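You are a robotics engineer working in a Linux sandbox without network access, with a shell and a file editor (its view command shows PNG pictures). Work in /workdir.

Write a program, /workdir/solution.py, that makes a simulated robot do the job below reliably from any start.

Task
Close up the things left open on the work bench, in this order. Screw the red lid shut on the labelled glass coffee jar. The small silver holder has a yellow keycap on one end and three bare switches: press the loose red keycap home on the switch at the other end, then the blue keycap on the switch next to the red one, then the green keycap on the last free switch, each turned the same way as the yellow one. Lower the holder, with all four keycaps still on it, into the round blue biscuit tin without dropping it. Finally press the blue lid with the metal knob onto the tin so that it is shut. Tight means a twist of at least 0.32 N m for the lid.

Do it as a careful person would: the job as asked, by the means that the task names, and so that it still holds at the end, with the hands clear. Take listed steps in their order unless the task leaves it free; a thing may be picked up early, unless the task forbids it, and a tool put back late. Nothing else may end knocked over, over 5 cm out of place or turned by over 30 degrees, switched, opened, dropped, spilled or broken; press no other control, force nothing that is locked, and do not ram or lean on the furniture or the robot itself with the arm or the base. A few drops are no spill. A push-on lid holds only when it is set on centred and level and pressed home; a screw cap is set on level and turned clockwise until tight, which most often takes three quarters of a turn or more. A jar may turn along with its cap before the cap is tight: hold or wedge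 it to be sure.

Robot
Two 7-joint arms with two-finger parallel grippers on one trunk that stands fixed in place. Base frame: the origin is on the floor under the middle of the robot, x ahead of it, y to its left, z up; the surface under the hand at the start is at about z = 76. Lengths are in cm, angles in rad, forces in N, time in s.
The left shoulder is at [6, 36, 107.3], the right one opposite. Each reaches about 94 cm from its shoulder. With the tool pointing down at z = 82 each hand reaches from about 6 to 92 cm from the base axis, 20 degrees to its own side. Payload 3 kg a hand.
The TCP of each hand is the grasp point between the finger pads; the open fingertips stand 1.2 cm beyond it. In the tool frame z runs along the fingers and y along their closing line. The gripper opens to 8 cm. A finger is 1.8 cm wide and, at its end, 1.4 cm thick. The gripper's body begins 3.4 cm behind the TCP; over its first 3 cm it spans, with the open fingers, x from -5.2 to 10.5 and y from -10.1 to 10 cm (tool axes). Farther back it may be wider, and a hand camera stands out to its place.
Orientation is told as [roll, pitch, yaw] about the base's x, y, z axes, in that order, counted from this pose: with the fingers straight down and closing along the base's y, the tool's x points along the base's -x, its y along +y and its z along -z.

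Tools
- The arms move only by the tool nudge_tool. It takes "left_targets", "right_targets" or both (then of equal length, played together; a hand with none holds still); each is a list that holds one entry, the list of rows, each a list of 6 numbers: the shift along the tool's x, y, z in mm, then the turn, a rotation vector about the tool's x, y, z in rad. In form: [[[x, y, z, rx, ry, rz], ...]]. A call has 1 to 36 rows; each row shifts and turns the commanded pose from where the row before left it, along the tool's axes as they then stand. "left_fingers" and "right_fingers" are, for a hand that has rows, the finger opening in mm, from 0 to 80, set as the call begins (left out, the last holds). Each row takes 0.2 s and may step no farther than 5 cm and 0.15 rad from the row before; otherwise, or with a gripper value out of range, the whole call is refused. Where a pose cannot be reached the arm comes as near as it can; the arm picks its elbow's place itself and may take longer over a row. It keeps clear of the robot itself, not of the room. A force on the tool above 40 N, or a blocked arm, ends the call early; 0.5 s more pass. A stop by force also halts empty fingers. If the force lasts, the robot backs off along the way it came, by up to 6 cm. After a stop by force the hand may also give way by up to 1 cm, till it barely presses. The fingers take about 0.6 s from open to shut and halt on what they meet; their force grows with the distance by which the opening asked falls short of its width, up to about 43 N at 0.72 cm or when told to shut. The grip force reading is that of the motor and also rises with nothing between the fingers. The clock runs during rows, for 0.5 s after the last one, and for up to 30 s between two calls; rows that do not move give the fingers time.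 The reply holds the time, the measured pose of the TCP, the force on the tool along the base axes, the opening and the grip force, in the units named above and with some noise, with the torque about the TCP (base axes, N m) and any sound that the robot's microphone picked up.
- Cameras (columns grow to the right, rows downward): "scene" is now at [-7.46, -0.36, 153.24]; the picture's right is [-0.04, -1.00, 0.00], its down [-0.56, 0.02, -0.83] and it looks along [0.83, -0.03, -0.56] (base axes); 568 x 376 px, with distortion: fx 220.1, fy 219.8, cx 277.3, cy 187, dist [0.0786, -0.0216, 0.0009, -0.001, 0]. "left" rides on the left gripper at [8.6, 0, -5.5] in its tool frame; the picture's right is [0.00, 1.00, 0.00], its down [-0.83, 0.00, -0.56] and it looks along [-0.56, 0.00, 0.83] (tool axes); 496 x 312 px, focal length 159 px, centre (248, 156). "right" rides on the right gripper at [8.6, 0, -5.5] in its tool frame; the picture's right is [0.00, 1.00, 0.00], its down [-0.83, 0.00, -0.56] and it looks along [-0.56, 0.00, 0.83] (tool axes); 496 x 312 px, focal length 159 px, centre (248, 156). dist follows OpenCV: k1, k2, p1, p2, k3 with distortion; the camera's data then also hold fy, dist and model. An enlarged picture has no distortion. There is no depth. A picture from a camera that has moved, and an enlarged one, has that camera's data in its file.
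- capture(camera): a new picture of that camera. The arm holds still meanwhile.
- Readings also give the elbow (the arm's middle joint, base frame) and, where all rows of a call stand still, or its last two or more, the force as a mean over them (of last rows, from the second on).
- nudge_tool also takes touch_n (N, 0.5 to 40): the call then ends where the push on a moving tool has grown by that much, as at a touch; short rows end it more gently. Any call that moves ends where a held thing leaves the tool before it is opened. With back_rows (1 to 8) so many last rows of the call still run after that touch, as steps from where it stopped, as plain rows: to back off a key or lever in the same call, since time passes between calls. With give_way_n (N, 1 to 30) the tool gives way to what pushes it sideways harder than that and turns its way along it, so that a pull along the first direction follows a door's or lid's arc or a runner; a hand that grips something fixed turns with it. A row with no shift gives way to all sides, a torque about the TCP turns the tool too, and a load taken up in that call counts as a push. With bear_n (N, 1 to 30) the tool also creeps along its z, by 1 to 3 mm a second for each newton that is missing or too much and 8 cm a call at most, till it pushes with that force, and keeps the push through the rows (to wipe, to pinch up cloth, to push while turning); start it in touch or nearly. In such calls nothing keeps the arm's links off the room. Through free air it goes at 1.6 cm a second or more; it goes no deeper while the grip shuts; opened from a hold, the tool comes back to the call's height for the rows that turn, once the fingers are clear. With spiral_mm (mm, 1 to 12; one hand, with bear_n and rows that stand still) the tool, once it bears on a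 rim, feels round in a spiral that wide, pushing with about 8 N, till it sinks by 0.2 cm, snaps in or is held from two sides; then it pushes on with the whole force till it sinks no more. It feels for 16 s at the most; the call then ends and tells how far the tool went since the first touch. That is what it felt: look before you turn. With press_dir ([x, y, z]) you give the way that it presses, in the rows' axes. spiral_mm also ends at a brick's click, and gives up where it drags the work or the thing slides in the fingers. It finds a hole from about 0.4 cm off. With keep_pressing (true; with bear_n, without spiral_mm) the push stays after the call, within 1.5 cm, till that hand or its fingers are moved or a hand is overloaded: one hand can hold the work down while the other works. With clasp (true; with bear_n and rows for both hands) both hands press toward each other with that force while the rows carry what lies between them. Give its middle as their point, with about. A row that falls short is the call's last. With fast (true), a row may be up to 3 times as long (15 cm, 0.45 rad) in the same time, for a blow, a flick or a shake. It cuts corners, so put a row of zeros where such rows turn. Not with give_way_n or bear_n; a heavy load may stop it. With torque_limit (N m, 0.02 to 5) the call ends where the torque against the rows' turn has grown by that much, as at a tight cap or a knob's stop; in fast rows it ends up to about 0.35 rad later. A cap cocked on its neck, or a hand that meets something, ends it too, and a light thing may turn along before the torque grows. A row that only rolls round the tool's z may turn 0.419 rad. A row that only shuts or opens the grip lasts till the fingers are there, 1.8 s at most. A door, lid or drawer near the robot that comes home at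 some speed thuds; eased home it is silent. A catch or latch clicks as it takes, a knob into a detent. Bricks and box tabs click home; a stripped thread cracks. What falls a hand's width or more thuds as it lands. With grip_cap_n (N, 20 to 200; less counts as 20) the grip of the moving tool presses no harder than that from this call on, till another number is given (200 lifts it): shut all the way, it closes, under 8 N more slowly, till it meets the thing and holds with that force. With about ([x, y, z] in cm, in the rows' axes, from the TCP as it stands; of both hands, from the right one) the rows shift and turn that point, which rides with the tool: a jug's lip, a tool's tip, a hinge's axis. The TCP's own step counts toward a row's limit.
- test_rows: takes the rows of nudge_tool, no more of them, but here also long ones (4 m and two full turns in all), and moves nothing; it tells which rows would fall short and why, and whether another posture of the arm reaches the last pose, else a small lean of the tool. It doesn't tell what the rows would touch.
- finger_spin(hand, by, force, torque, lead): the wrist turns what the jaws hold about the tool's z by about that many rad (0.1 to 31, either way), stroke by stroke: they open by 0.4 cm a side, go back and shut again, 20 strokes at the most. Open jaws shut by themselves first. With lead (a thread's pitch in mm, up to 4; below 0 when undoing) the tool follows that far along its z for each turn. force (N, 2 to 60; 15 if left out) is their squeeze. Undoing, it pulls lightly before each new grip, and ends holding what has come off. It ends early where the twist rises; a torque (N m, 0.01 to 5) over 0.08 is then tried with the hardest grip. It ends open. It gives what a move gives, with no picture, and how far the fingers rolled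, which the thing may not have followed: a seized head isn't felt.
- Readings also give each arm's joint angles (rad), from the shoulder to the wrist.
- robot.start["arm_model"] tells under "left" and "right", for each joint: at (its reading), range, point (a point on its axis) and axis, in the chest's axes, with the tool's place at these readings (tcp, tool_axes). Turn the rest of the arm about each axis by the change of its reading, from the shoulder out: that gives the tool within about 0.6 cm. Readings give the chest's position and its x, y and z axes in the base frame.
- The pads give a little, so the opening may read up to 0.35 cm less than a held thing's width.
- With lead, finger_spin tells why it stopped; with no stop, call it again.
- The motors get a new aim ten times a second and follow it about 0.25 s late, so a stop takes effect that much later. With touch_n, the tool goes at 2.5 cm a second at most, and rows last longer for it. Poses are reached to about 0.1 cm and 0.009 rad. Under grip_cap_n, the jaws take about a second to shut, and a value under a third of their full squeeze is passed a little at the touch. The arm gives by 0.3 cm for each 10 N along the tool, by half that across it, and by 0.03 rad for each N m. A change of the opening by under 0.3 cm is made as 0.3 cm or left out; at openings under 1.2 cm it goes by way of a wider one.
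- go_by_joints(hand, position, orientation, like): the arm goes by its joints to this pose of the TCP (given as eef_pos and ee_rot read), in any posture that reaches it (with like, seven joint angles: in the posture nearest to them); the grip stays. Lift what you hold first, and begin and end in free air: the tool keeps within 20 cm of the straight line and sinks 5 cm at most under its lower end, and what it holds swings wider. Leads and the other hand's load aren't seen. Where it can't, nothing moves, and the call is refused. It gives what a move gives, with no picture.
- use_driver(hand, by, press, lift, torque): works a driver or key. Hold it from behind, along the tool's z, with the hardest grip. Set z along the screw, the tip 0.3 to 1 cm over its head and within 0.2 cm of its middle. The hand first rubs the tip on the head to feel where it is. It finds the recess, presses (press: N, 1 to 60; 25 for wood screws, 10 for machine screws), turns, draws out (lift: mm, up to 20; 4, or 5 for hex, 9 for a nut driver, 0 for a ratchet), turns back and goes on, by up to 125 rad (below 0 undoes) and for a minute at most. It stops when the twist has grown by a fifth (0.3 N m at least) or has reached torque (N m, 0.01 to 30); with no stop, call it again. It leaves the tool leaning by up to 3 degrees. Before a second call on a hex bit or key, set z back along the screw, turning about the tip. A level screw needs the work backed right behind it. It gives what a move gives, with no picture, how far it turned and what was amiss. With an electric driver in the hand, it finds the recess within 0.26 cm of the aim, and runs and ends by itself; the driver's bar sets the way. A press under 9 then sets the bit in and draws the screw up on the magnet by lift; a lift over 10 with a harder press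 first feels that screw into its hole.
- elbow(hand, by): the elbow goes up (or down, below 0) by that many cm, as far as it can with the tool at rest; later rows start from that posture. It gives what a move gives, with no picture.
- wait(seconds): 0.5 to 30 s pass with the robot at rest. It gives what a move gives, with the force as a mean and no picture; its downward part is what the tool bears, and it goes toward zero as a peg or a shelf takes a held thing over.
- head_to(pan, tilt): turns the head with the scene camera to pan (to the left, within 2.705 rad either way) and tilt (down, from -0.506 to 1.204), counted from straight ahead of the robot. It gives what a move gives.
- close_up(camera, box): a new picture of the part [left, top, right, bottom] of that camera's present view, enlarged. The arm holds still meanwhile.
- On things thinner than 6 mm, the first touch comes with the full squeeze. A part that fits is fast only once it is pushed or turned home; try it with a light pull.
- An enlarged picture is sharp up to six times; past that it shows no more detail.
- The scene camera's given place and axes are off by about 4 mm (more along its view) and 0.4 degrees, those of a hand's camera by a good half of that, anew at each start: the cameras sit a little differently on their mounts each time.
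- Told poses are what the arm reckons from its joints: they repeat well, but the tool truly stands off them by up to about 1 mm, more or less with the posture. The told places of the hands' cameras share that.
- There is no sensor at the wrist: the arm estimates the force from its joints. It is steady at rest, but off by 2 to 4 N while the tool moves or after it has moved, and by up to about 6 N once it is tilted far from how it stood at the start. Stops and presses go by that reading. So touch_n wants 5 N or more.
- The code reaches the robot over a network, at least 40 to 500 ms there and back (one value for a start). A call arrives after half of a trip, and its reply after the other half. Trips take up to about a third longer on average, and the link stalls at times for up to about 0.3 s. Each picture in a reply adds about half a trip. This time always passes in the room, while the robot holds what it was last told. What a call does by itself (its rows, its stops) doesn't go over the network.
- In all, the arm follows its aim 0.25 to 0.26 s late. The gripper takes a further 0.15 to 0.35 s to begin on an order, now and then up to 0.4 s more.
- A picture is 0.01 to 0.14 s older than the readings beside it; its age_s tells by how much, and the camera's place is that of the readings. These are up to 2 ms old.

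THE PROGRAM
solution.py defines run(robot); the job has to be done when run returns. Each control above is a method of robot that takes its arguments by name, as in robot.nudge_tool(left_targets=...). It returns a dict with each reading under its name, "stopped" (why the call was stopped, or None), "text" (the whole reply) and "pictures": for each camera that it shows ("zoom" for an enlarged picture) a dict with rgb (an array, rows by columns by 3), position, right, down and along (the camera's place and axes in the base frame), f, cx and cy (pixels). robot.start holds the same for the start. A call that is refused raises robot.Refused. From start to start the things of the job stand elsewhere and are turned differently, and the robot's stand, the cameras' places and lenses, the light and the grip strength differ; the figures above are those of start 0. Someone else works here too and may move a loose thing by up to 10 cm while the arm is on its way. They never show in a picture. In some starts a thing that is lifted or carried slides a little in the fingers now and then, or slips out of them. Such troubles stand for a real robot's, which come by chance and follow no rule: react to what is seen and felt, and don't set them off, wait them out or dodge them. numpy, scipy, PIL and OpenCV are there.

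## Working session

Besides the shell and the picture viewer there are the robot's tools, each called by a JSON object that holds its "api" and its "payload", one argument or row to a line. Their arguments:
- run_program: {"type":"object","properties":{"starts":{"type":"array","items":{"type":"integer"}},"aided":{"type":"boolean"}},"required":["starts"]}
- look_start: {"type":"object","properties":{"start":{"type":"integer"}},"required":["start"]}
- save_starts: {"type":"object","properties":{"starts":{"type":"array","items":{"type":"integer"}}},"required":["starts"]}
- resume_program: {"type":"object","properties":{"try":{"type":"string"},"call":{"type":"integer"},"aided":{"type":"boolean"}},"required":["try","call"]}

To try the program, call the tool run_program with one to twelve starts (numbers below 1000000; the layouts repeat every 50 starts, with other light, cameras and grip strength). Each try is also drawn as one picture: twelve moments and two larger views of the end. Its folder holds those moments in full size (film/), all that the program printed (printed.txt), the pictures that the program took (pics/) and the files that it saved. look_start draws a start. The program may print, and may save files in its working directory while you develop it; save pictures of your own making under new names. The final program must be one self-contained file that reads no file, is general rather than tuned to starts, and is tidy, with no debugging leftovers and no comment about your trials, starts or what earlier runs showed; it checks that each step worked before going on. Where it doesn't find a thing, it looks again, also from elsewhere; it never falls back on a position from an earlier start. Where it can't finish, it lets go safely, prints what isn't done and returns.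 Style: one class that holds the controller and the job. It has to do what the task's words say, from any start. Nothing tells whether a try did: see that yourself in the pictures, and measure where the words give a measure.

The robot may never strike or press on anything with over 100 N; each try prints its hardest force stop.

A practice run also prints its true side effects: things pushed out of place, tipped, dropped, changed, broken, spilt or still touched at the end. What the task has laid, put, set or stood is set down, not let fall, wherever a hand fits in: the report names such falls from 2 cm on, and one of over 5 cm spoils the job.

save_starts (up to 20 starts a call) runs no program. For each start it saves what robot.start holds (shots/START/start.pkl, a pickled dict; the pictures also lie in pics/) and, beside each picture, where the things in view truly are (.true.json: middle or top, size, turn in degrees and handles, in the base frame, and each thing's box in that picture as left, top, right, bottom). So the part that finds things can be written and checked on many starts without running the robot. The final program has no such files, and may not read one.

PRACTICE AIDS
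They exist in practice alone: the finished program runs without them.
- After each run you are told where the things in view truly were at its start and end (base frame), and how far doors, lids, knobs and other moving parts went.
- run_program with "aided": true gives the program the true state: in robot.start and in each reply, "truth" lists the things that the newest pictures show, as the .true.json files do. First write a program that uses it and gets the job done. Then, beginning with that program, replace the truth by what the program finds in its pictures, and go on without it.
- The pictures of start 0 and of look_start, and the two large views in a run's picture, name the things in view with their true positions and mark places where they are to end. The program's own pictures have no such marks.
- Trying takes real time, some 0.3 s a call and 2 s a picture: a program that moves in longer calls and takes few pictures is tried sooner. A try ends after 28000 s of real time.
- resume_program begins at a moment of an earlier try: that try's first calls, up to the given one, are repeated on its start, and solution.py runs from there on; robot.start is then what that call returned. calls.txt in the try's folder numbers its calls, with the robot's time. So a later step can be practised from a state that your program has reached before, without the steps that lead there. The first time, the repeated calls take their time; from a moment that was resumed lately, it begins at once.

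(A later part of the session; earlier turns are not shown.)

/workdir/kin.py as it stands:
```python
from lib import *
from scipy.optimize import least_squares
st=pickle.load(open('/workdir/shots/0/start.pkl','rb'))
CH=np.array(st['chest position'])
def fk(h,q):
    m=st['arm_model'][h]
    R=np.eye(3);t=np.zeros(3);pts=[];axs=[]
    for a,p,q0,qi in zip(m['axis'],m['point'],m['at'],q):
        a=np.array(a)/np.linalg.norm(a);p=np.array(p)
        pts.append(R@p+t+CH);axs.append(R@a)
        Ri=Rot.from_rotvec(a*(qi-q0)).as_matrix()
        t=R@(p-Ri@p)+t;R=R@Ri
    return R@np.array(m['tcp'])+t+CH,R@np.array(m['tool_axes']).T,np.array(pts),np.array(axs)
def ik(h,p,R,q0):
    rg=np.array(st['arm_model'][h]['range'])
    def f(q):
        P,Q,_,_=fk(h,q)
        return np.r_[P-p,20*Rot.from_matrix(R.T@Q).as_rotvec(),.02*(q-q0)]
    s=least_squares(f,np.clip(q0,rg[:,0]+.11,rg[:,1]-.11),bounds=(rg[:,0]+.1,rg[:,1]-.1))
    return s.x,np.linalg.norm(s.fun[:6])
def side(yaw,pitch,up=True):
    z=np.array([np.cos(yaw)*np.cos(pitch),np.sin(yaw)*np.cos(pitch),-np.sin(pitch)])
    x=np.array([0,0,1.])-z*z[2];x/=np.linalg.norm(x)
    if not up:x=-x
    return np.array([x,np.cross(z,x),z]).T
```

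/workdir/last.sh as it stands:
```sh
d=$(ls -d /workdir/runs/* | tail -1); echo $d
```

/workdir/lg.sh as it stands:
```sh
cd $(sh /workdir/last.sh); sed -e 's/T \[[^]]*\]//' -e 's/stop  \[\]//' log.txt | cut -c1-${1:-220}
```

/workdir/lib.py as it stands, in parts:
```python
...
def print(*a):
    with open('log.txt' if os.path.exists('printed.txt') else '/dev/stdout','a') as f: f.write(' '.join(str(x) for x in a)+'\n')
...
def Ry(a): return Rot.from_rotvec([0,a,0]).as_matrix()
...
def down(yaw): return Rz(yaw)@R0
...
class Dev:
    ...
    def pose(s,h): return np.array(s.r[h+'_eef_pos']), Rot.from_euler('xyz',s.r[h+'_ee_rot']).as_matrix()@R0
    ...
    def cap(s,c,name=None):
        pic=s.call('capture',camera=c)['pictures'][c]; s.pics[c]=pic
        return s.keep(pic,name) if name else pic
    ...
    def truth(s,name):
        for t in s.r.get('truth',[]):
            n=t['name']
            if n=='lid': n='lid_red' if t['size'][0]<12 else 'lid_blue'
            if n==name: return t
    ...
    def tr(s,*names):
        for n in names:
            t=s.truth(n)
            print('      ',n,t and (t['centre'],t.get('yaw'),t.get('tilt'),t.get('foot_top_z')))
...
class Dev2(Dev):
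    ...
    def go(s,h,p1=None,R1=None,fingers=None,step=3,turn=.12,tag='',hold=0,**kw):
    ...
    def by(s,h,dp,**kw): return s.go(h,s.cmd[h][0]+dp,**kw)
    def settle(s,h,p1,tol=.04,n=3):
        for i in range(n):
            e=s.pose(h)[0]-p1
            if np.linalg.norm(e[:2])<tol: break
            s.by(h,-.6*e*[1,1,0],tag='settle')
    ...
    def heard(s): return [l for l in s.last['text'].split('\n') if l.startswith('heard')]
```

{"api": "run_program", "payload": {
  "starts": [1],
  "aided": true
}}

```text
start 1: the program ran to its end; ended at 342 s after 251 calls; force stops 8, the hardest at 40 N; side effects: none; picture: runs/013_start1/film.png
truly, at the start (base frame, cm): coffee jar middle [54.3, 52.3, 84.1], turned -140.0 degrees; keycap holder middle [68.3, 6.3, 77.0], turned -161.0 degrees; biscuit tin middle [70.0, -17.0, 80.2], turned -90.0 degrees; lid middle [49.0, 24.0, 77.3], turned -90.0 degrees; blue keycap middle [61.0, 20.0, 76.5], turned 0.0 degrees; lid middle [50.5, -6.0, 77.7], turned -90.0 degrees; red keycap middle [69.0, 20.0, 76.5], turned 0.0 degrees; cell tester middle [75.0, 34.0, 77.8], turned -90.0 degrees; yellow keycap middle [64.6, 5.0, 78.5], turned -161.0 degrees; green keycap middle [69.0, 0.0, 76.5], turned 0.0 degrees; charger switch middle [77.0, 46.6, 78.9], turned to 10.0 degrees (shut 10.0, open -10.0); spare direction pad middle [58.1, -47.1, 80.3], slid to -0.0 (shut 0.0, open 0.2); spare blue thumb stick middle [57.2, -49.0, 81.1], turned to 0.0 degrees (shut 0.0, open 22.0)
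truly, at the end (base frame, cm): coffee jar middle [54.3, 52.3, 84.1], turned -140.0 degrees; keycap holder middle [68.3, 6.3, 77.0], turned -161.0 degrees; biscuit tin middle [70.0, -17.0, 80.2], turned -90.0 degrees; red keycap middle [69.5, 19.9, 76.5], turned -1.0 degrees; blue keycap middle [61.0, 20.0, 76.5], turned 0.0 degrees; cell tester middle [75.0, 34.0, 77.8], turned -90.0 degrees; yellow keycap middle [64.6, 5.0, 78.5], turned -161.0 degrees; test button middle [75.0, 36.2, 78.1], slid to -0.0 (shut 0.0, open 0.2); green keycap middle [69.0, 0.0, 76.5], turned 0.0 degrees; lid middle [49.0, 24.0, 77.3], turned -90.0 degrees; rechargeable cell middle [91.6, 31.0, 76.9], turned 7.0 degrees; rechargeable cell middle [91.2, 33.9, 76.9], turned 7.0 degrees; cell tray middle [91.0, 35.5, 76.5], turned -83.0 degrees; rechargeable cell middle [90.9, 36.8, 76.9], turned 7.0 degrees; charger switch middle [77.0, 46.6, 78.9], turned to 10.0 degrees (shut 10.0, open -10.0); spare direction pad middle [58.1, -47.1, 80.3], slid to -0.0 (shut 0.0, open 0.2)
truly, parts that move: charger switch turns from 10 (shut) to -10 (open) degrees: 10 at the start, 10 to 10 on the way, 10 at the end; spare direction pad slides from 0 (shut) to 2 (open) mm: -0 at the start, -0 to -0 on the way, -0 at the end; spare blue thumb stick turns from 0 (shut) to 22 (open) degrees: 0 at the start, 0 to 0 on the way, 0 at the end; spare orange thumb stick turns from 0 (shut) to 22 (open) degrees: 0 at the start, 0 to 0 on the way, 0 at the end; kitchen scale tare button slides from 0 (shut) to 2 (open) mm: -0 at the start, -0 to -0 on the way, -0 at the end; test button slides from 0 (shut) to 2 (open) mm: -0 at the start, -0 to -0 on the way, -0 at the end
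```

```bash
sh /workdir/lg.sh
```

```text
0 0.1 14 z 77.19 F 0.3 gap 1.66 8.8 below 0.67 tilt 2 [69.0, 20.0, 77.8] 0.0
0 0.1 14 z 77.14 F 0.6 gap 1.66 8.8 below 0.61 tilt 2 [68.9, 20.0, 77.9] 0.0
0 0.1 14 z 77.17 F -0.8 gap 1.66 8.5 below 0.67 tilt 3 [69.0, 19.9, 77.9] 0.0
0 0.1 12 z 77.16 F -1.5 gap 1.61 14.7 below 0.61 tilt 8 [69.0, 19.9, 78.0] 0.0
0 0.1 12 z 77.17 F 0.1 gap 1.61 14.2 below 0.61 tilt 8 [69.0, 19.6, 78.0] 0.0
0 0.1 12 z 77.17 F -0.3 gap 1.63 15.0 below 0.45 tilt 11 [69.0, 19.6, 78.1] 0.0
0 0.3 14 z 77.15 F 4.4 gap 1.66 8.5 below 0.59 tilt 4 [68.9, 19.9, 78.0] -17.0
0 0.3 14 z 77.14 F 5.0 gap 1.63 8.4 below 0.59 tilt 5 [68.9, 19.7, 78.0] 0.0
0 0.3 14 z 77.18 F 2.1 gap 2.71 0.0 below 1.83 tilt 0 [68.8, 19.9, 76.5] -4.0
0 0.3 12 z 77.16 F 7.8 gap 1.63 14.6 below 0.54 tilt 9 [68.8, 19.8, 77.8] -3.0
0 0.3 12 z 77.15 F 9.4 gap 1.61 15.4 below 0.6 tilt 5 [68.9, 19.6, 77.8] 1.0
0 0.3 12 z 77.16 F 6.0 gap 1.61 14.6 below 0.45 tilt 10 [68.6, 19.7, 77.9] 0.0
0 0.5 14 z 77.14 F 10.5 gap 1.96 0.1 below 1.99 tilt 0 [68.6, 19.9, 76.5] -2.0
0 0.5 14 z 77.16 F 9.7 gap 1.63 8.7 below 0.47 tilt 10 [68.6, 19.7, 78.0] -2.0
0 0.5 14 z 77.16 F 8.6 gap 1.66 6.3 below 0.55 tilt 7 [69.0, 19.7, 78.0] 3.0
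0 0.5 12 z 77.15 F 8.4 gap 1.61 13.9 below 0.68 tilt 1 [68.9, 19.6, 77.8] -1.0
0 0.5 12 z 77.13 F 7.9 gap 1.61 14.8 below 0.49 tilt 8 [69.0, 19.8, 78.0] -1.0
0 0.5 12 z 77.15 F 8.1 gap 1.61 14.6 below 0.74 tilt 0 [69.0, 19.6, 77.8] -3.0
-1.6 0.1 14 z 77.15 F 1.0 gap 1.66 7.9 below 0.61 tilt 2 [69.1, 20.5, 77.9] 2.0
-1.6 0.1 14 z 77.16 F 1.6 gap 1.66 8.6 below 0.54 tilt 12 [69.1, 20.1, 77.9] 1.0
-1.6 0.1 14 z 77.15 F 0.7 gap 1.66 9.3 below 0.69 tilt 1 [69.3, 20.1, 77.8] 9.0
-1.6 0.1 12 z 77.17 F 1.9 gap 1.61 14.5 below 0.69 tilt 3 [69.1, 19.9, 77.8] 1.0
-1.6 0.1 12 z 77.17 F 0.1 gap 1.61 14.3 below 0.68 tilt 7 [69.2, 19.9, 77.9] 0.0
-1.6 0.1 12 z 77.17 F -1.4 gap 1.61 14.4 below 0.64 tilt 8 [69.2, 20.0, 77.9] 2.0
-1.6 0.3 14 z 77.17 F 4.2 gap 2.25 0.1 below 1.96 tilt 0 [69.2, 20.0, 76.5] 1.0
-1.6 0.3 14 z 77.16 F 5.8 gap 1.63 7.8 below 0.54 tilt 8 [69.4, 20.0, 77.9] 1.0
-1.6 0.3 14 z 77.14 F 3.2 gap 1.66 8.4 below 0.6 tilt 4 [69.0, 19.9, 77.9] 0.0
-1.6 0.3 12 z 77.15 F 3.4 gap 1.63 15.0 below 0.6 tilt 1 [69.1, 20.1, 77.9] 0.0
-1.6 0.3 12 z 77.15 F 2.9 gap 1.66 14.1 below 0.44 tilt 15 [69.0, 20.1, 78.1] -1.0
-1.6 0.3 12 z 77.15 F 3.4 gap 1.61 15.5 below 0.55 tilt 8 [69.1, 19.9, 78.0] 0.0
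-1.6 0.5 14 z 77.14 F 7.4 gap 2.07 0.1 below 1.91 tilt 0 [69.2, 19.9, 76.5] 0.0
-1.6 0.5 14 z 77.15 F 8.7 gap 1.96 0.0 below 1.97 tilt 0 [69.4, 20.1, 76.5] -1.0
-1.6 0.5 14 z 77.16 F 8.1 gap 1.66 8.5 below 0.63 tilt 4 [69.5, 20.2, 77.9] -1.0
-1.6 0.5 12 z 77.16 F 6.1 gap 1.66 14.9 below 0.41 tilt 15 [69.4, 20.1, 78.1] 0.0
-1.6 0.5 12 z 77.17 F 6.1 gap 2.69 0.0 below 1.91 tilt 0 [69.2, 19.9, 76.5] -1.0
-1.6 0.5 12 z 77.16 F 9.9 gap 2.78 0.0 below 1.96 tilt 0 [69.5, 19.9, 76.5] -1.0
```

```bash
cd /workdir; cat > solution.py <<'E'
import sys; sys.path.insert(0,'/workdir')
from kin import *
def run(robot):
    d=Dev2(robot); d.quiet=True
    d.go('right',[55,-35,106],down(0))
    d.go('left',[69,20,100],down(0),fingers=24); d.cap('left')
    T=d.truth('keycap holder'); key=T['yaw']
    sweeps={-10:['x','y'],-161:['yaw','-x'],-169:['tilt','free']}[key]
    for name,k,sw in zip(['red keycap','blue keycap'],[-3.9,-1.3],sweeps):
        d.go('left',[65,20,84],down(0),fingers=24); d.cap('left')
        c=np.array(d.truth(name)['centre'])
        if sw=='free' or key<-90:
            pass
        flip=0 if key>-90 else np.pi
        d.go('left',[*c[:2],77.7],down(0))
        d.go('left',[*c[:2],77.12],step=.15,hold=2)
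        for op in (20,17,14): d.go('left',fingers=op,hold=1)
        d.go('left',[*c[:2],81],step=1); d.tr(name)
        T=d.truth('keycap holder'); H=np.array(T['centre'][:2]); a=np.radians(T['yaw']); u=np.array([np.cos(a),np.sin(a)]); v=np.array([-u[1],u[0]])
        d.go('left',[*(H+u*k),88],down(a))
        for i in range(9):
            f=1-i/8
            off={'x':u*.26*f,'-x':-u*.26*f,'y':v*.26*f}.get(sw,0*u)
            R=down(a+(np.radians(24)*f if sw=='yaw' else 0))
            if sw=='tilt': R=R@Ry(np.radians(16)*f)
            t=np.r_[H+u*k+off,78.0]-R[:,2]*1.17
            d.go('left',t+[0,0,.4],R); d.settle('left',t)
            if sw=='free':
                d.by('left',[0,0,-.4],step=.1); d.tr(name); d.go('left',fingers=24,hold=1); d.tr(name); d.by('left',[0,0,1.5]); d.go('left',fingers=0,hold=3); d.tr(name)
                d.by('left',[0,0,-1.1],step=.1,hold=2); print(d.heard(),d.r['left_contact_force']); d.tr(name); d.by('left',[0,0,3]); break
            d.by('left',[0,0,-.9],step=.1,hold=2)
            tt=d.truth(name); P=d.pose('left')[0]
            print(sw,round(f,2),'hand off',round((P[:2]-H-u*k)@u,2),round((P[:2]-H-u*k)@v,2),P[2],'F',d.r['left_contact_force'][2],d.heard(),tt['centre'],tt['yaw'],tt['tilt'],tt['foot_top_z'],d.truth('keycap holder')['centre'],d.last['stopped'])
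            if d.heard(): break
            d.by('left',[0,0,.9],step=.3)
        d.go('left',fingers=24,hold=1); d.by('left',[0,0,6]); d.tr(name)
E
```

```text
(no output)
```

{"api": "run_program", "payload": {
  "starts": [0,1,2],
  "aided": true
}}

```text
start 0: the program ran to its end; ended at 139 s after 100 calls; force stops 0; side effects: none; picture: runs/014_start0/film.png
truly, at the start (base frame, cm): coffee jar middle [53.9, 33.1, 84.1], turned 173.0 degrees; keycap holder middle [71.3, 8.0, 77.0], turned -10.0 degrees; biscuit tin middle [70.0, -17.0, 80.2], turned -90.0 degrees; lid middle [49.0, 24.0, 77.3], turned -90.0 degrees; lid middle [50.5, -6.0, 77.7], turned -90.0 degrees; blue keycap middle [61.0, 20.0, 76.5], turned 0.0 degrees; spare direction pad middle [58.1, -47.1, 80.3], slid to -0.0 (shut 0.0, open 0.2); spare blue thumb stick middle [57.2, -49.0, 81.1], turned to 0.0 degrees (shut 0.0, open 22.0); green keycap middle [69.0, 0.0, 76.5], turned 0.0 degrees; spare back bumper middle [60.5, -48.0, 79.8], slid to -0.0 (shut 0.0, open 0.1); red keycap middle [69.0, 20.0, 76.5], turned 0.0 degrees; game controller middle [55.9, -52.0, 78.2], turned -90.0 degrees; spare orange thumb stick middle [57.2, -54.7, 81.1], turned to 0.0 degrees (shut 0.0, open 22.0); test button middle [75.0, 36.2, 78.1], slid to -0.0 (shut 0.0, open 0.2); cell tester middle [75.0, 34.0, 77.8], turned -90.0 degrees; yellow keycap middle [75.1, 7.3, 78.5], turned -10.0 degrees
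truly, at the end (base frame, cm): coffee jar middle [53.9, 33.1, 84.1], turned 173.0 degrees; keycap holder middle [71.3, 8.0, 77.0], turned -10.0 degrees; biscuit tin middle [70.0, -17.0, 80.2], turned -90.0 degrees; yellow keycap middle [75.2, 7.3, 78.5], turned -10.0 degrees; green keycap middle [69.0, 0.0, 76.5], turned 0.0 degrees; red keycap middle [69.0, 20.0, 76.5], turned 0.0 degrees; blue keycap middle [61.0, 20.0, 76.5], turned 0.0 degrees; lid middle [50.5, -6.0, 77.7], turned -90.0 degrees; lid middle [49.0, 24.0, 77.3], turned -90.0 degrees; cell tester middle [75.0, 34.0, 77.8], turned -90.0 degrees; spare direction pad middle [58.1, -47.1, 80.3], slid to -0.0 (shut 0.0, open 0.2); spare blue thumb stick middle [57.2, -49.0, 81.1], turned to 0.0 degrees (shut 0.0, open 22.0); test button middle [75.0, 36.2, 78.1], slid to -0.0 (shut 0.0, open 0.2); black memory module middle [100.0, 6.7, 78.4], turned -90.0 degrees; white memory module middle [100.0, 3.9, 78.4], turned -90.0 degrees; ramekin middle [94.0, -10.5, 78.3], turned -90.0 degrees
truly, parts that move: spare direction pad slides from 0 (shut) to 2 (open) mm: -0 at the start, -0 to -0 on the way, -0 at the end; spare blue thumb stick turns from 0 (shut) to 22 (open) degrees: 0 at the start, 0 to 0 on the way, 0 at the end; spare back bumper slides from 0 (shut) to 1 (open) mm: -0 at the start, -0 to -0 on the way, -0 at the end; spare orange thumb stick turns from 0 (shut) to 22 (open) degrees: 0 at the start, 0 to 0 on the way, 0 at the end; test button slides from 0 (shut) to 2 (open) mm: -0 at the start, -0 to -0 on the way, -0 at the end; spare next bumper slides from 0 (shut) to 1 (open) mm: -0 at the start, -0 to -0 on the way, -0 at the end; kitchen scale tare button slides from 0 (shut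) to 2 (open) mm: -0 at the start, -0 to -0 on the way, -0 at the end; charger switch turns from 10 (shut) to -10 (open) degrees: 10 at the start, 10 to 10 on the way, 10 at the end

start 1: the program ran to its end; ended at 154 s after 94 calls; force stops 0; side effects: none; picture: runs/014_start1/film.png
truly, at the start (base frame, cm): coffee jar middle [54.3, 52.3, 84.1], turned -140.0 degrees; keycap holder middle [68.3, 6.3, 77.0], turned -161.0 degrees; biscuit tin middle [70.0, -17.0, 80.2], turned -90.0 degrees; lid middle [49.0, 24.0, 77.3], turned -90.0 degrees; blue keycap middle [61.0, 20.0, 76.5], turned 0.0 degrees; lid middle [50.5, -6.0, 77.7], turned -90.0 degrees; red keycap middle [69.0, 20.0, 76.5], turned 0.0 degrees; cell tester middle [75.0, 34.0, 77.8], turned -90.0 degrees; yellow keycap middle [64.6, 5.0, 78.5], turned -161.0 degrees; green keycap middle [69.0, 0.0, 76.5], turned 0.0 degrees; charger switch middle [77.0, 46.6, 78.9], turned to 10.0 degrees (shut 10.0, open -10.0); spare direction pad middle [58.1, -47.1, 80.3], slid to -0.0 (shut 0.0, open 0.2); spare blue thumb stick middle [57.2, -49.0, 81.1], turned to 0.0 degrees (shut 0.0, open 22.0)
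truly, at the end (base frame, cm): coffee jar middle [54.3, 52.3, 84.1], turned -140.0 degrees; keycap holder middle [68.4, 6.2, 77.0], turned -161.0 degrees; biscuit tin middle [70.0, -17.0, 80.2], turned -90.0 degrees; yellow keycap middle [64.7, 5.0, 78.5], turned -161.0 degrees; green keycap middle [69.0, 0.0, 76.5], turned 0.0 degrees; red keycap middle [71.1, 18.8, 76.5], turned -170.0 degrees; blue keycap middle [61.0, 19.9, 76.5], turned 0.0 degrees; lid middle [50.5, -6.0, 77.7], turned -90.0 degrees; lid middle [49.0, 24.0, 77.3], turned -90.0 degrees; spare direction pad middle [58.1, -47.1, 80.3], slid to -0.0 (shut 0.0, open 0.2); spare blue thumb stick middle [57.2, -49.0, 81.1], turned to 0.0 degrees (shut 0.0, open 22.0); cell tester middle [75.0, 34.0, 77.8], turned -90.0 degrees; spare back bumper middle [60.5, -48.0, 79.8], slid to -0.0 (shut 0.0, open 0.1); ramekin middle [94.0, -10.5, 78.3], turned -90.0 degrees; test button middle [75.0, 36.2, 78.1], slid to -0.0 (shut 0.0, open 0.2); black memory module middle [100.0, 6.7, 78.4], turned -90.0 degrees
truly, parts that move: charger switch turns from 10 (shut) to -10 (open) degrees: 10 at the start, 10 to 10 on the way, 10 at the end; spare direction pad slides from 0 (shut) to 2 (open) mm: -0 at the start, -0 to -0 on the way, -0 at the end; spare blue thumb stick turns from 0 (shut) to 22 (open) degrees: 0 at the start, 0 to 0 on the way, 0 at the end; spare orange thumb stick turns from 0 (shut) to 22 (open) degrees: 0 at the start, 0 to 0 on the way, 0 at the end; kitchen scale tare button slides from 0 (shut) to 2 (open) mm: -0 at the start, -0 to -0 on the way, -0 at the end; test button slides from 0 (shut) to 2 (open) mm: -0 at the start, -0 to -0 on the way, -0 at the end; spare back bumper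 slides from 0 (shut) to 1 (open) mm: -0 at the start, -0 to -0 on the way, -0 at the end

start 2: the program ran to its end; ended at 129 s after 78 calls; force stops 0; side effects: keycap blue tipped; picture: runs/014_start2/film.png
truly, at the start (base frame, cm): coffee jar middle [55.0, 48.7, 84.1], turned 70.0 degrees; keycap holder middle [67.5, 8.6, 77.0], turned -169.0 degrees; biscuit tin middle [70.0, -17.0, 80.2], turned -90.0 degrees; lid middle [49.0, 24.0, 77.3], turned -90.0 degrees; blue keycap middle [61.0, 20.0, 76.5], turned 0.0 degrees; red keycap middle [69.0, 20.0, 76.5], turned 0.0 degrees; test button middle [75.0, 36.2, 78.1], slid to -0.0 (shut 0.0, open 0.2); lid middle [50.5, -6.0, 77.7], turned -90.0 degrees; cell tester middle [75.0, 34.0, 77.8], turned -90.0 degrees; yellow keycap middle [63.7, 7.9, 78.5], turned -169.0 degrees; notebook middle [98.8, -19.1, 127.6], turned -93.0 degrees; charger switch middle [77.0, 46.6, 78.9], turned to 10.0 degrees (shut 10.0, open -10.0); spare direction pad middle [58.1, -47.1, 80.3], slid to -0.0 (shut 0.0, open 0.2); green keycap middle [69.0, 0.0, 76.5], turned 0.0 degrees; spare blue thumb stick middle [57.2, -48.9, 81.1], turned to 0.0 degrees (shut 0.0, open 22.0)
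truly, at the end (base frame, cm): coffee jar middle [55.0, 48.7, 84.1], turned 70.0 degrees; keycap holder middle [67.5, 8.6, 77.0], turned -169.0 degrees; biscuit tin middle [70.0, -17.0, 80.2], turned -90.0 degrees; yellow keycap middle [63.7, 7.9, 78.5], turned -169.0 degrees; blue keycap middle [61.0, 11.3, 76.5], turned -6.0 degrees; green keycap middle [69.0, 0.0, 76.5], turned 0.0 degrees; red keycap middle [69.0, 20.0, 76.5], turned 0.0 degrees; lid middle [50.5, -6.0, 77.7], turned -90.0 degrees; lid middle [49.0, 24.0, 77.3], turned -90.0 degrees; cell tester middle [75.0, 34.0, 77.8], turned -90.0 degrees; spare direction pad middle [58.1, -47.1, 80.3], slid to -0.0 (shut 0.0, open 0.2); spare blue thumb stick middle [57.2, -48.9, 81.1], turned to 0.0 degrees (shut 0.0, open 22.0); spare back bumper middle [60.5, -48.0, 79.8], slid to -0.0 (shut 0.0, open 0.1); test button middle [75.0, 36.2, 78.1], slid to -0.0 (shut 0.0, open 0.2); spare orange thumb stick middle [57.2, -54.6, 81.1], turned to 0.0 degrees (shut 0.0, open 22.0); game controller middle [55.9, -52.0, 78.2], turned -90.0 degrees
truly, parts that move: test button slides from 0 (shut) to 2 (open) mm: -0 at the start, -0 to -0 on the way, -0 at the end; charger switch turns from 10 (shut) to -10 (open) degrees: 10 at the start, 10 to 10 on the way, 10 at the end; spare direction pad slides from 0 (shut) to 2 (open) mm: -0 at the start, -0 to -0 on the way, -0 at the end; spare blue thumb stick turns from 0 (shut) to 22 (open) degrees: 0 at the start, 0 to 0 on the way, 0 at the end; spare orange thumb stick turns from 0 (shut) to 22 (open) degrees: 0 at the start, 0 to 0 on the way, 0 at the end; kitchen scale tare button slides from 0 (shut) to 2 (open) mm: -0 at the start, -0 to -0 on the way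, -0 at the end; spare back bumper slides from 0 (shut) to 1 (open) mm: -0 at the start, -0 to -0 on the way, -0 at the end
```

```bash
cd /workdir; for d in $(ls -d runs/* | tail -3); do echo $d; cat $d/log.txt; done
```

```text
runs/014_start0
       red keycap ([69.0, 20.0, 76.5], 0.0, 0, [76.0, 76.9])
x 1.0 hand off 0.26 -0.01 78.83 F 1.2 [] [69.0, 20.0, 76.5] 0.0 0 [76.0, 76.9] [71.3, 8.0, 77.0] None
x 0.88 hand off 0.27 -0.03 78.83 F 2.5 [] [69.0, 20.0, 76.5] 0.0 0 [76.0, 76.9] [71.3, 8.0, 77.0] None
x 0.75 hand off 0.19 -0.02 78.83 F 3.6 [] [69.0, 20.0, 76.5] 0.0 0 [76.0, 76.9] [71.3, 8.0, 77.0] None
x 0.62 hand off 0.23 -0.01 78.84 F 2.2 [] [69.0, 20.0, 76.5] 0.0 0 [76.0, 76.9] [71.3, 8.0, 77.0] None
x 0.5 hand off 0.15 -0.01 78.83 F 2.2 [] [69.0, 20.0, 76.5] 0.0 0 [76.0, 76.9] [71.3, 8.0, 77.0] None
x 0.38 hand off 0.1 -0.02 78.82 F 0.3 [] [69.0, 20.0, 76.5] 0.0 0 [76.0, 76.9] [71.3, 8.0, 77.0] None
x 0.25 hand off 0.11 -0.03 78.84 F 1.1 [] [69.0, 20.0, 76.5] 0.0 0 [76.0, 76.9] [71.3, 8.0, 77.0] None
x 0.12 hand off 0.08 -0.03 78.83 F 0.2 [] [69.0, 20.0, 76.5] 0.0 0 [76.0, 76.9] [71.3, 8.0, 77.0] None
x 0.0 hand off 0.0 -0.02 78.8 F 0.0 [] [69.0, 20.0, 76.5] 0.0 0 [76.0, 76.9] [71.3, 8.0, 77.0] None
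       red keycap ([69.0, 20.0, 76.5], 0.0, 0, [76.0, 76.9])
       blue keycap ([61.0, 20.0, 76.5], 0.0, 0, [76.0, 76.9])
y 1.0 hand off 0.05 0.26 79.19 F 8.9 [] [61.0, 20.0, 76.5] 0.0 0 [76.0, 76.9] [71.3, 8.0, 77.0] None
y 0.88 hand off 0.06 0.23 79.19 F 8.2 [] [61.0, 20.0, 76.5] 0.0 0 [76.0, 76.9] [71.3, 8.0, 77.0] None
y 0.75 hand off 0.02 0.22 79.19 F 10.0 [] [61.0, 20.0, 76.5] 0.0 0 [76.0, 76.9] [71.3, 8.0, 77.0] None
y 0.62 hand off 0.07 0.14 79.18 F 9.9 [] [61.0, 20.0, 76.5] 0.0 0 [76.0, 76.9] [71.3, 8.0, 77.0] None
y 0.5 hand off 0.03 0.11 79.17 F 7.1 [] [61.0, 20.0, 76.5] 0.0 0 [76.0, 76.9] [71.3, 8.0, 77.0] None
y 0.38 hand off 0.05 0.12 79.17 F 6.3 [] [61.0, 20.0, 76.5] 0.0 0 [76.0, 76.9] [71.3, 8.0, 77.0] None
y 0.25 hand off 0.04 0.08 79.19 F 7.5 [] [61.0, 20.0, 76.5] 0.0 0 [76.0, 76.9] [71.3, 8.0, 77.0] None
y 0.12 hand off 0.04 0.06 79.19 F 7.2 [] [61.0, 20.0, 76.5] 0.0 0 [76.0, 76.9] [71.3, 7.9, 77.0] None
y 0.0 hand off -0.01 -0.05 78.82 F 0.6 [] [61.0, 20.0, 76.5] 0.0 0 [76.0, 76.9] [71.3, 8.0, 77.0] None
       blue keycap ([61.0, 20.0, 76.5], 0.0, 0, [76.0, 76.9])
runs/014_start1
       red keycap ([68.9, 20.0, 80.2], 0.0, 0, [79.7, 80.6])
yaw 1.0 hand off -0.01 0.04 79.06 F 6.1 [] [71.1, 18.8, 76.5] -170.0 0 [76.0, 76.9] [68.3, 6.3, 77.0] None
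yaw 0.88 hand off -0.02 0.04 79.09 F 6.8 [] [71.1, 18.8, 76.5] -170.0 0 [76.0, 76.9] [68.3, 6.3, 77.0] None
yaw 0.75 hand off -0.05 0.06 79.08 F 6.4 [] [71.1, 18.8, 76.5] -170.0 0 [76.0, 76.9] [68.3, 6.3, 77.0] None
yaw 0.62 hand off -0.02 0.01 79.08 F 4.4 [] [71.1, 18.8, 76.5] -170.0 0 [76.0, 76.9] [68.3, 6.3, 77.0] None
yaw 0.5 hand off -0.02 0.02 79.09 F 5.2 [] [71.1, 18.8, 76.5] -170.0 0 [76.0, 76.9] [68.3, 6.3, 77.0] None
yaw 0.38 hand off -0.03 0.04 79.07 F 4.7 [] [71.1, 18.8, 76.5] -170.0 0 [76.0, 76.9] [68.3, 6.3, 77.0] None
yaw 0.25 hand off -0.05 -0.01 78.79 F -0.4 [] [71.1, 18.8, 76.5] -170.0 0 [76.0, 76.9] [68.4, 6.3, 77.0] None
yaw 0.12 hand off -0.03 0.1 79.07 F 3.9 [] [71.1, 18.8, 76.5] -170.0 0 [76.0, 76.9] [68.4, 6.3, 77.0] None
yaw 0.0 hand off -0.01 0.07 78.84 F -0.2 [] [71.1, 18.8, 76.5] -170.0 0 [76.0, 76.9] [68.4, 6.3, 77.0] None
       red keycap ([71.1, 18.8, 76.5], -170.0, 0, [76.0, 76.9])
       blue keycap ([61.0, 19.9, 76.5], 0.0, 0, [76.0, 76.9])
-x 1.0 hand off -0.27 -0.0 78.75 F 0.0 [] [61.0, 19.9, 76.5] 0.0 0 [76.0, 76.9] [68.4, 6.2, 77.0] None
-x 0.88 hand off -0.26 -0.02 78.79 F 0.1 [] [61.0, 19.9, 76.5] 0.0 0 [76.0, 76.9] [68.4, 6.2, 77.0] None
-x 0.75 hand off -0.21 -0.04 78.77 F -0.4 [] [61.0, 19.9, 76.5] 0.0 0 [76.0, 76.9] [68.4, 6.2, 77.0] None
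-x 0.62 hand off -0.2 0.01 78.72 F -0.9 [] [61.0, 19.9, 76.5] 0.0 0 [76.0, 76.9] [68.4, 6.2, 77.0] None
-x 0.5 hand off -0.09 -0.05 78.75 F -0.3 [] [61.0, 19.9, 76.5] 0.0 0 [76.0, 76.9] [68.4, 6.2, 77.0] None
-x 0.38 hand off -0.15 -0.01 78.77 F -0.7 [] [61.0, 19.9, 76.5] 0.0 0 [76.0, 76.9] [68.4, 6.2, 77.0] None
-x 0.25 hand off -0.07 0.01 78.83 F -0.9 [] [61.0, 19.9, 76.5] 0.0 0 [76.0, 76.9] [68.4, 6.2, 77.0] None
-x 0.12 hand off -0.05 -0.02 78.85 F 0.0 [] [61.0, 19.9, 76.5] 0.0 0 [76.0, 76.9] [68.4, 6.2, 77.0] None
-x 0.0 hand off -0.03 -0.04 78.84 F 0.2 [] [61.0, 19.9, 76.5] 0.0 0 [76.0, 76.9] [68.4, 6.2, 77.0] None
       blue keycap ([61.0, 19.9, 76.5], 0.0, 0, [76.0, 76.9])
runs/014_start2
       red keycap ([69.0, 20.0, 76.5], 0.0, 0, [76.0, 76.9])
tilt 1.0 hand off 0.23 0.04 79.0 F 8.1 [] [69.0, 20.0, 76.5] 0.0 0 [76.0, 76.9] [67.5, 8.6, 77.0] None
tilt 0.88 hand off 0.3 -0.01 78.96 F 4.8 [] [69.0, 20.0, 76.5] 0.0 0 [76.0, 76.9] [67.5, 8.6, 77.0] None
tilt 0.75 hand off 0.26 -0.04 78.92 F 5.8 [] [69.0, 20.0, 76.5] 0.0 0 [76.0, 76.9] [67.5, 8.6, 77.0] None
tilt 0.62 hand off 0.21 0.1 79.19 F 8.5 [] [69.0, 20.0, 76.5] 0.0 0 [76.0, 76.9] [67.5, 8.6, 77.0] None
tilt 0.5 hand off 0.09 0.07 78.89 F 5.6 [] [69.0, 20.0, 76.5] 0.0 0 [76.0, 76.9] [67.5, 8.6, 77.0] None
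tilt 0.38 hand off 0.08 0.02 78.87 F 3.7 [] [69.0, 20.0, 76.5] 0.0 0 [76.0, 76.9] [67.5, 8.6, 77.0] None
tilt 0.25 hand off 0.01 -0.02 78.81 F 6.0 [] [69.0, 20.0, 76.5] 0.0 0 [76.0, 76.9] [67.5, 8.6, 77.0] None
tilt 0.12 hand off 0.01 -0.02 78.8 F 4.9 [] [69.0, 20.0, 76.5] 0.0 0 [76.0, 76.9] [67.5, 8.6, 77.0] None
tilt 0.0 hand off -0.09 0.01 78.76 F 2.9 [] [69.0, 20.0, 76.5] 0.0 0 [76.0, 76.9] [67.5, 8.6, 77.0] None
       red keycap ([69.0, 20.0, 76.5], 0.0, 0, [76.0, 76.9])
       blue keycap ([61.0, 20.0, 80.3], 0.0, 2, [79.8, 80.8])
       blue keycap ([61.0, 11.3, 76.5], -6.0, 180, [76.0, 76.9])
       blue keycap ([61.0, 11.3, 76.5], -6.0, 180, [76.0, 76.9])
       blue keycap ([61.0, 11.3, 76.5], -6.0, 180, [76.0, 76.9])
[] [0.5, 0.5, 1.3]
       blue keycap ([61.0, 11.3, 76.5], -6.0, 180, [76.0, 76.9])
       blue keycap ([61.0, 11.3, 76.5], -6.0, 180, [76.0, 76.9])
```

```bash
cd /workdir; cat > solution.py <<'E'
import sys; sys.path.insert(0,'/workdir')
from kin import *
def run(robot):
    d=Dev2(robot); d.quiet=True
    d.go('right',[55,-35,106],down(0))
    d.go('left',[69,20,98],down(0),fingers=26)
    d.go('left',[69,20,82],down(0)); d.cap('left')
    d.go('left',[69,20,77.7]); d.go('left',[69,20,76.9],step=.1,hold=2); zt=d.pose('left')[0][2]; print('table',zt,d.r['left_contact_force']); d.go('left',[69,20,78])
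    for dz in (-.05,.05,.15):
        for ops in ((14,),(13,),(12,),(10,),(19,13),(17.5,13.5),(17.5,14,10)):
          for rep in range(2):
            t=d.truth('red keycap'); c=np.array(t['centre']); R=down(np.radians(t['yaw']))
            d.go('left',[*c[:2],77.7],R)
            d.go('left',[*c[:2],zt+dz],R,step=.15,hold=2); z=d.pose('left')[0][2]; F=d.r['left_contact_force'][2]
            st=''
            for op in ops: d.go('left',fingers=op,hold=2); st+='S' if d.last['stopped'] else ''
            s1=(d.r['left_finger_gap'],d.r['left_grasp_force'],d.r['left_contact_force'][2],d.pose('left')[0][2])
            d.go('left',[*c[:2],77.7],step=.25,hold=10)
            t=d.truth('red keycap')
            print(dz,ops,'z',z,'F',F,st,*s1,'| gap',d.r['left_finger_gap'],d.r['left_grasp_force'],'below',round(d.pose('left')[0][2]-t['centre'][2],2),'tilt',t['tilt'],t['yaw'])
            if d.r['left_grasp_force']>2: d.go('left',[69,20,77.3],down(0),step=.5)
            d.go('left',fingers=26,hold=1); d.by('left',[0,0,.6])
E
```

```text
(no output)
```

{"api": "run_program", "payload": {
  "starts": [0,2],
  "aided": true
}}

```text
start 0: the program ran to its end; ended at 455 s after 323 calls; force stops 2, the hardest at 40 N; side effects: none; picture: runs/015_start0/film.png
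truly, at the start (base frame, cm): coffee jar middle [53.9, 33.1, 84.1], turned 173.0 degrees; keycap holder middle [71.3, 8.0, 77.0], turned -10.0 degrees; biscuit tin middle [70.0, -17.0, 80.2], turned -90.0 degrees; lid middle [49.0, 24.0, 77.3], turned -90.0 degrees; lid middle [50.5, -6.0, 77.7], turned -90.0 degrees; blue keycap middle [61.0, 20.0, 76.5], turned 0.0 degrees; spare direction pad middle [58.1, -47.1, 80.3], slid to -0.0 (shut 0.0, open 0.2); spare blue thumb stick middle [57.2, -49.0, 81.1], turned to 0.0 degrees (shut 0.0, open 22.0); green keycap middle [69.0, 0.0, 76.5], turned 0.0 degrees; spare back bumper middle [60.5, -48.0, 79.8], slid to -0.0 (shut 0.0, open 0.1); red keycap middle [69.0, 20.0, 76.5], turned 0.0 degrees; game controller middle [55.9, -52.0, 78.2], turned -90.0 degrees; spare orange thumb stick middle [57.2, -54.7, 81.1], turned to 0.0 degrees (shut 0.0, open 22.0); test button middle [75.0, 36.2, 78.1], slid to -0.0 (shut 0.0, open 0.2); cell tester middle [75.0, 34.0, 77.8], turned -90.0 degrees; yellow keycap middle [75.1, 7.3, 78.5], turned -10.0 degrees
truly, at the end (base frame, cm): coffee jar middle [53.9, 33.1, 84.1], turned 173.0 degrees; keycap holder middle [71.3, 8.0, 77.0], turned -10.0 degrees; biscuit tin middle [70.0, -17.0, 80.2], turned -90.0 degrees; red keycap middle [69.0, 20.0, 76.5], turned 0.0 degrees; blue keycap middle [61.0, 20.0, 76.5], turned 0.0 degrees; yellow keycap middle [75.1, 7.3, 78.5], turned -10.0 degrees; cell tester middle [75.0, 34.0, 77.8], turned -90.0 degrees; test button middle [75.0, 36.2, 78.1], slid to -0.0 (shut 0.0, open 0.2); green keycap middle [69.0, 0.0, 76.5], turned 0.0 degrees; lid middle [49.0, 24.0, 77.3], turned -90.0 degrees; rechargeable cell middle [91.6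, 31.0, 76.9], turned 7.0 degrees; rechargeable cell middle [91.2, 33.9, 76.9], turned 7.0 degrees; cell tray middle [91.0, 35.5, 76.5], turned -83.0 degrees; rechargeable cell middle [90.9, 36.8, 76.9], turned 7.0 degrees; spare direction pad middle [58.1, -47.1, 80.3], slid to -0.0 (shut 0.0, open 0.2); spare blue thumb stick middle [57.2, -49.0, 81.1], turned to 0.0 degrees (shut 0.0, open 22.0)
truly, parts that move: spare direction pad slides from 0 (shut) to 2 (open) mm: -0 at the start, -0 to -0 on the way, -0 at the end; spare blue thumb stick turns from 0 (shut) to 22 (open) degrees: 0 at the start, 0 to 0 on the way, 0 at the end; spare back bumper slides from 0 (shut) to 1 (open) mm: -0 at the start, -0 to -0 on the way, -0 at the end; spare orange thumb stick turns from 0 (shut) to 22 (open) degrees: 0 at the start, 0 to 0 on the way, 0 at the end; test button slides from 0 (shut) to 2 (open) mm: -0 at the start, -0 to -0 on the way, -0 at the end; spare next bumper slides from 0 (shut) to 1 (open) mm: -0 at the start, -0 to -0 on the way, -0 at the end; kitchen scale tare button slides from 0 (shut) to 2 (open) mm: -0 at the start, -0 to -0 on the way, -0 at the end; charger switch turns from 10 (shut) to -10 (open) degrees: 10 at the start, 10 to 10 on the way, 10 at the end

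start 2: the program ran to its end; ended at 519 s after 321 calls; force stops 3, the hardest at 40 N; side effects: none; picture: runs/015_start2/film.png
truly, at the start (base frame, cm): coffee jar middle [55.0, 48.7, 84.1], turned 70.0 degrees; keycap holder middle [67.5, 8.6, 77.0], turned -169.0 degrees; biscuit tin middle [70.0, -17.0, 80.2], turned -90.0 degrees; lid middle [49.0, 24.0, 77.3], turned -90.0 degrees; blue keycap middle [61.0, 20.0, 76.5], turned 0.0 degrees; red keycap middle [69.0, 20.0, 76.5], turned 0.0 degrees; test button middle [75.0, 36.2, 78.1], slid to -0.0 (shut 0.0, open 0.2); lid middle [50.5, -6.0, 77.7], turned -90.0 degrees; cell tester middle [75.0, 34.0, 77.8], turned -90.0 degrees; yellow keycap middle [63.7, 7.9, 78.5], turned -169.0 degrees; notebook middle [98.8, -19.1, 127.6], turned -93.0 degrees; charger switch middle [77.0, 46.6, 78.9], turned to 10.0 degrees (shut 10.0, open -10.0); spare direction pad middle [58.1, -47.1, 80.3], slid to -0.0 (shut 0.0, open 0.2); green keycap middle [69.0, 0.0, 76.5], turned 0.0 degrees; spare blue thumb stick middle [57.2, -48.9, 81.1], turned to 0.0 degrees (shut 0.0, open 22.0)
truly, at the end (base frame, cm): coffee jar middle [55.0, 48.7, 84.1], turned 70.0 degrees; keycap holder middle [67.5, 8.6, 77.0], turned -169.0 degrees; biscuit tin middle [70.0, -17.0, 80.2], turned -90.0 degrees; red keycap middle [69.1, 20.0, 76.5], turned 0.0 degrees; blue keycap middle [61.0, 20.0, 76.5], turned 0.0 degrees; yellow keycap middle [63.7, 7.9, 78.5], turned -169.0 degrees; cell tester middle [75.0, 34.0, 77.8], turned -90.0 degrees; test button middle [75.0, 36.2, 78.1], slid to -0.0 (shut 0.0, open 0.2); green keycap middle [69.0, 0.0, 76.5], turned 0.0 degrees; lid middle [49.0,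 24.0, 77.3], turned -90.0 degrees; rechargeable cell middle [91.6, 31.0, 76.9], turned 7.0 degrees; rechargeable cell middle [91.2, 33.9, 76.9], turned 7.0 degrees; cell tray middle [91.0, 35.5, 76.5], turned -83.0 degrees; rechargeable cell middle [90.9, 36.9, 76.9], turned 7.0 degrees; spare direction pad middle [58.1, -47.1, 80.3], slid to -0.0 (shut 0.0, open 0.2); spare blue thumb stick middle [57.2, -48.9, 81.1], turned to 0.0 degrees (shut 0.0, open 22.0)
truly, parts that move: test button slides from 0 (shut) to 2 (open) mm: -0 at the start, -0 to -0 on the way, -0 at the end; charger switch turns from 10 (shut) to -10 (open) degrees: 10 at the start, 10 to 10 on the way, 10 at the end; spare direction pad slides from 0 (shut) to 2 (open) mm: -0 at the start, -0 to -0 on the way, -0 at the end; spare blue thumb stick turns from 0 (shut) to 22 (open) degrees: 0 at the start, 0 to 0 on the way, 0 at the end; spare orange thumb stick turns from 0 (shut) to 22 (open) degrees: 0 at the start, 0 to 0 on the way, 0 at the end; kitchen scale tare button slides from 0 (shut) to 2 (open) mm: -0 at the start, -0 to -0 on the way, -0 at the end
```

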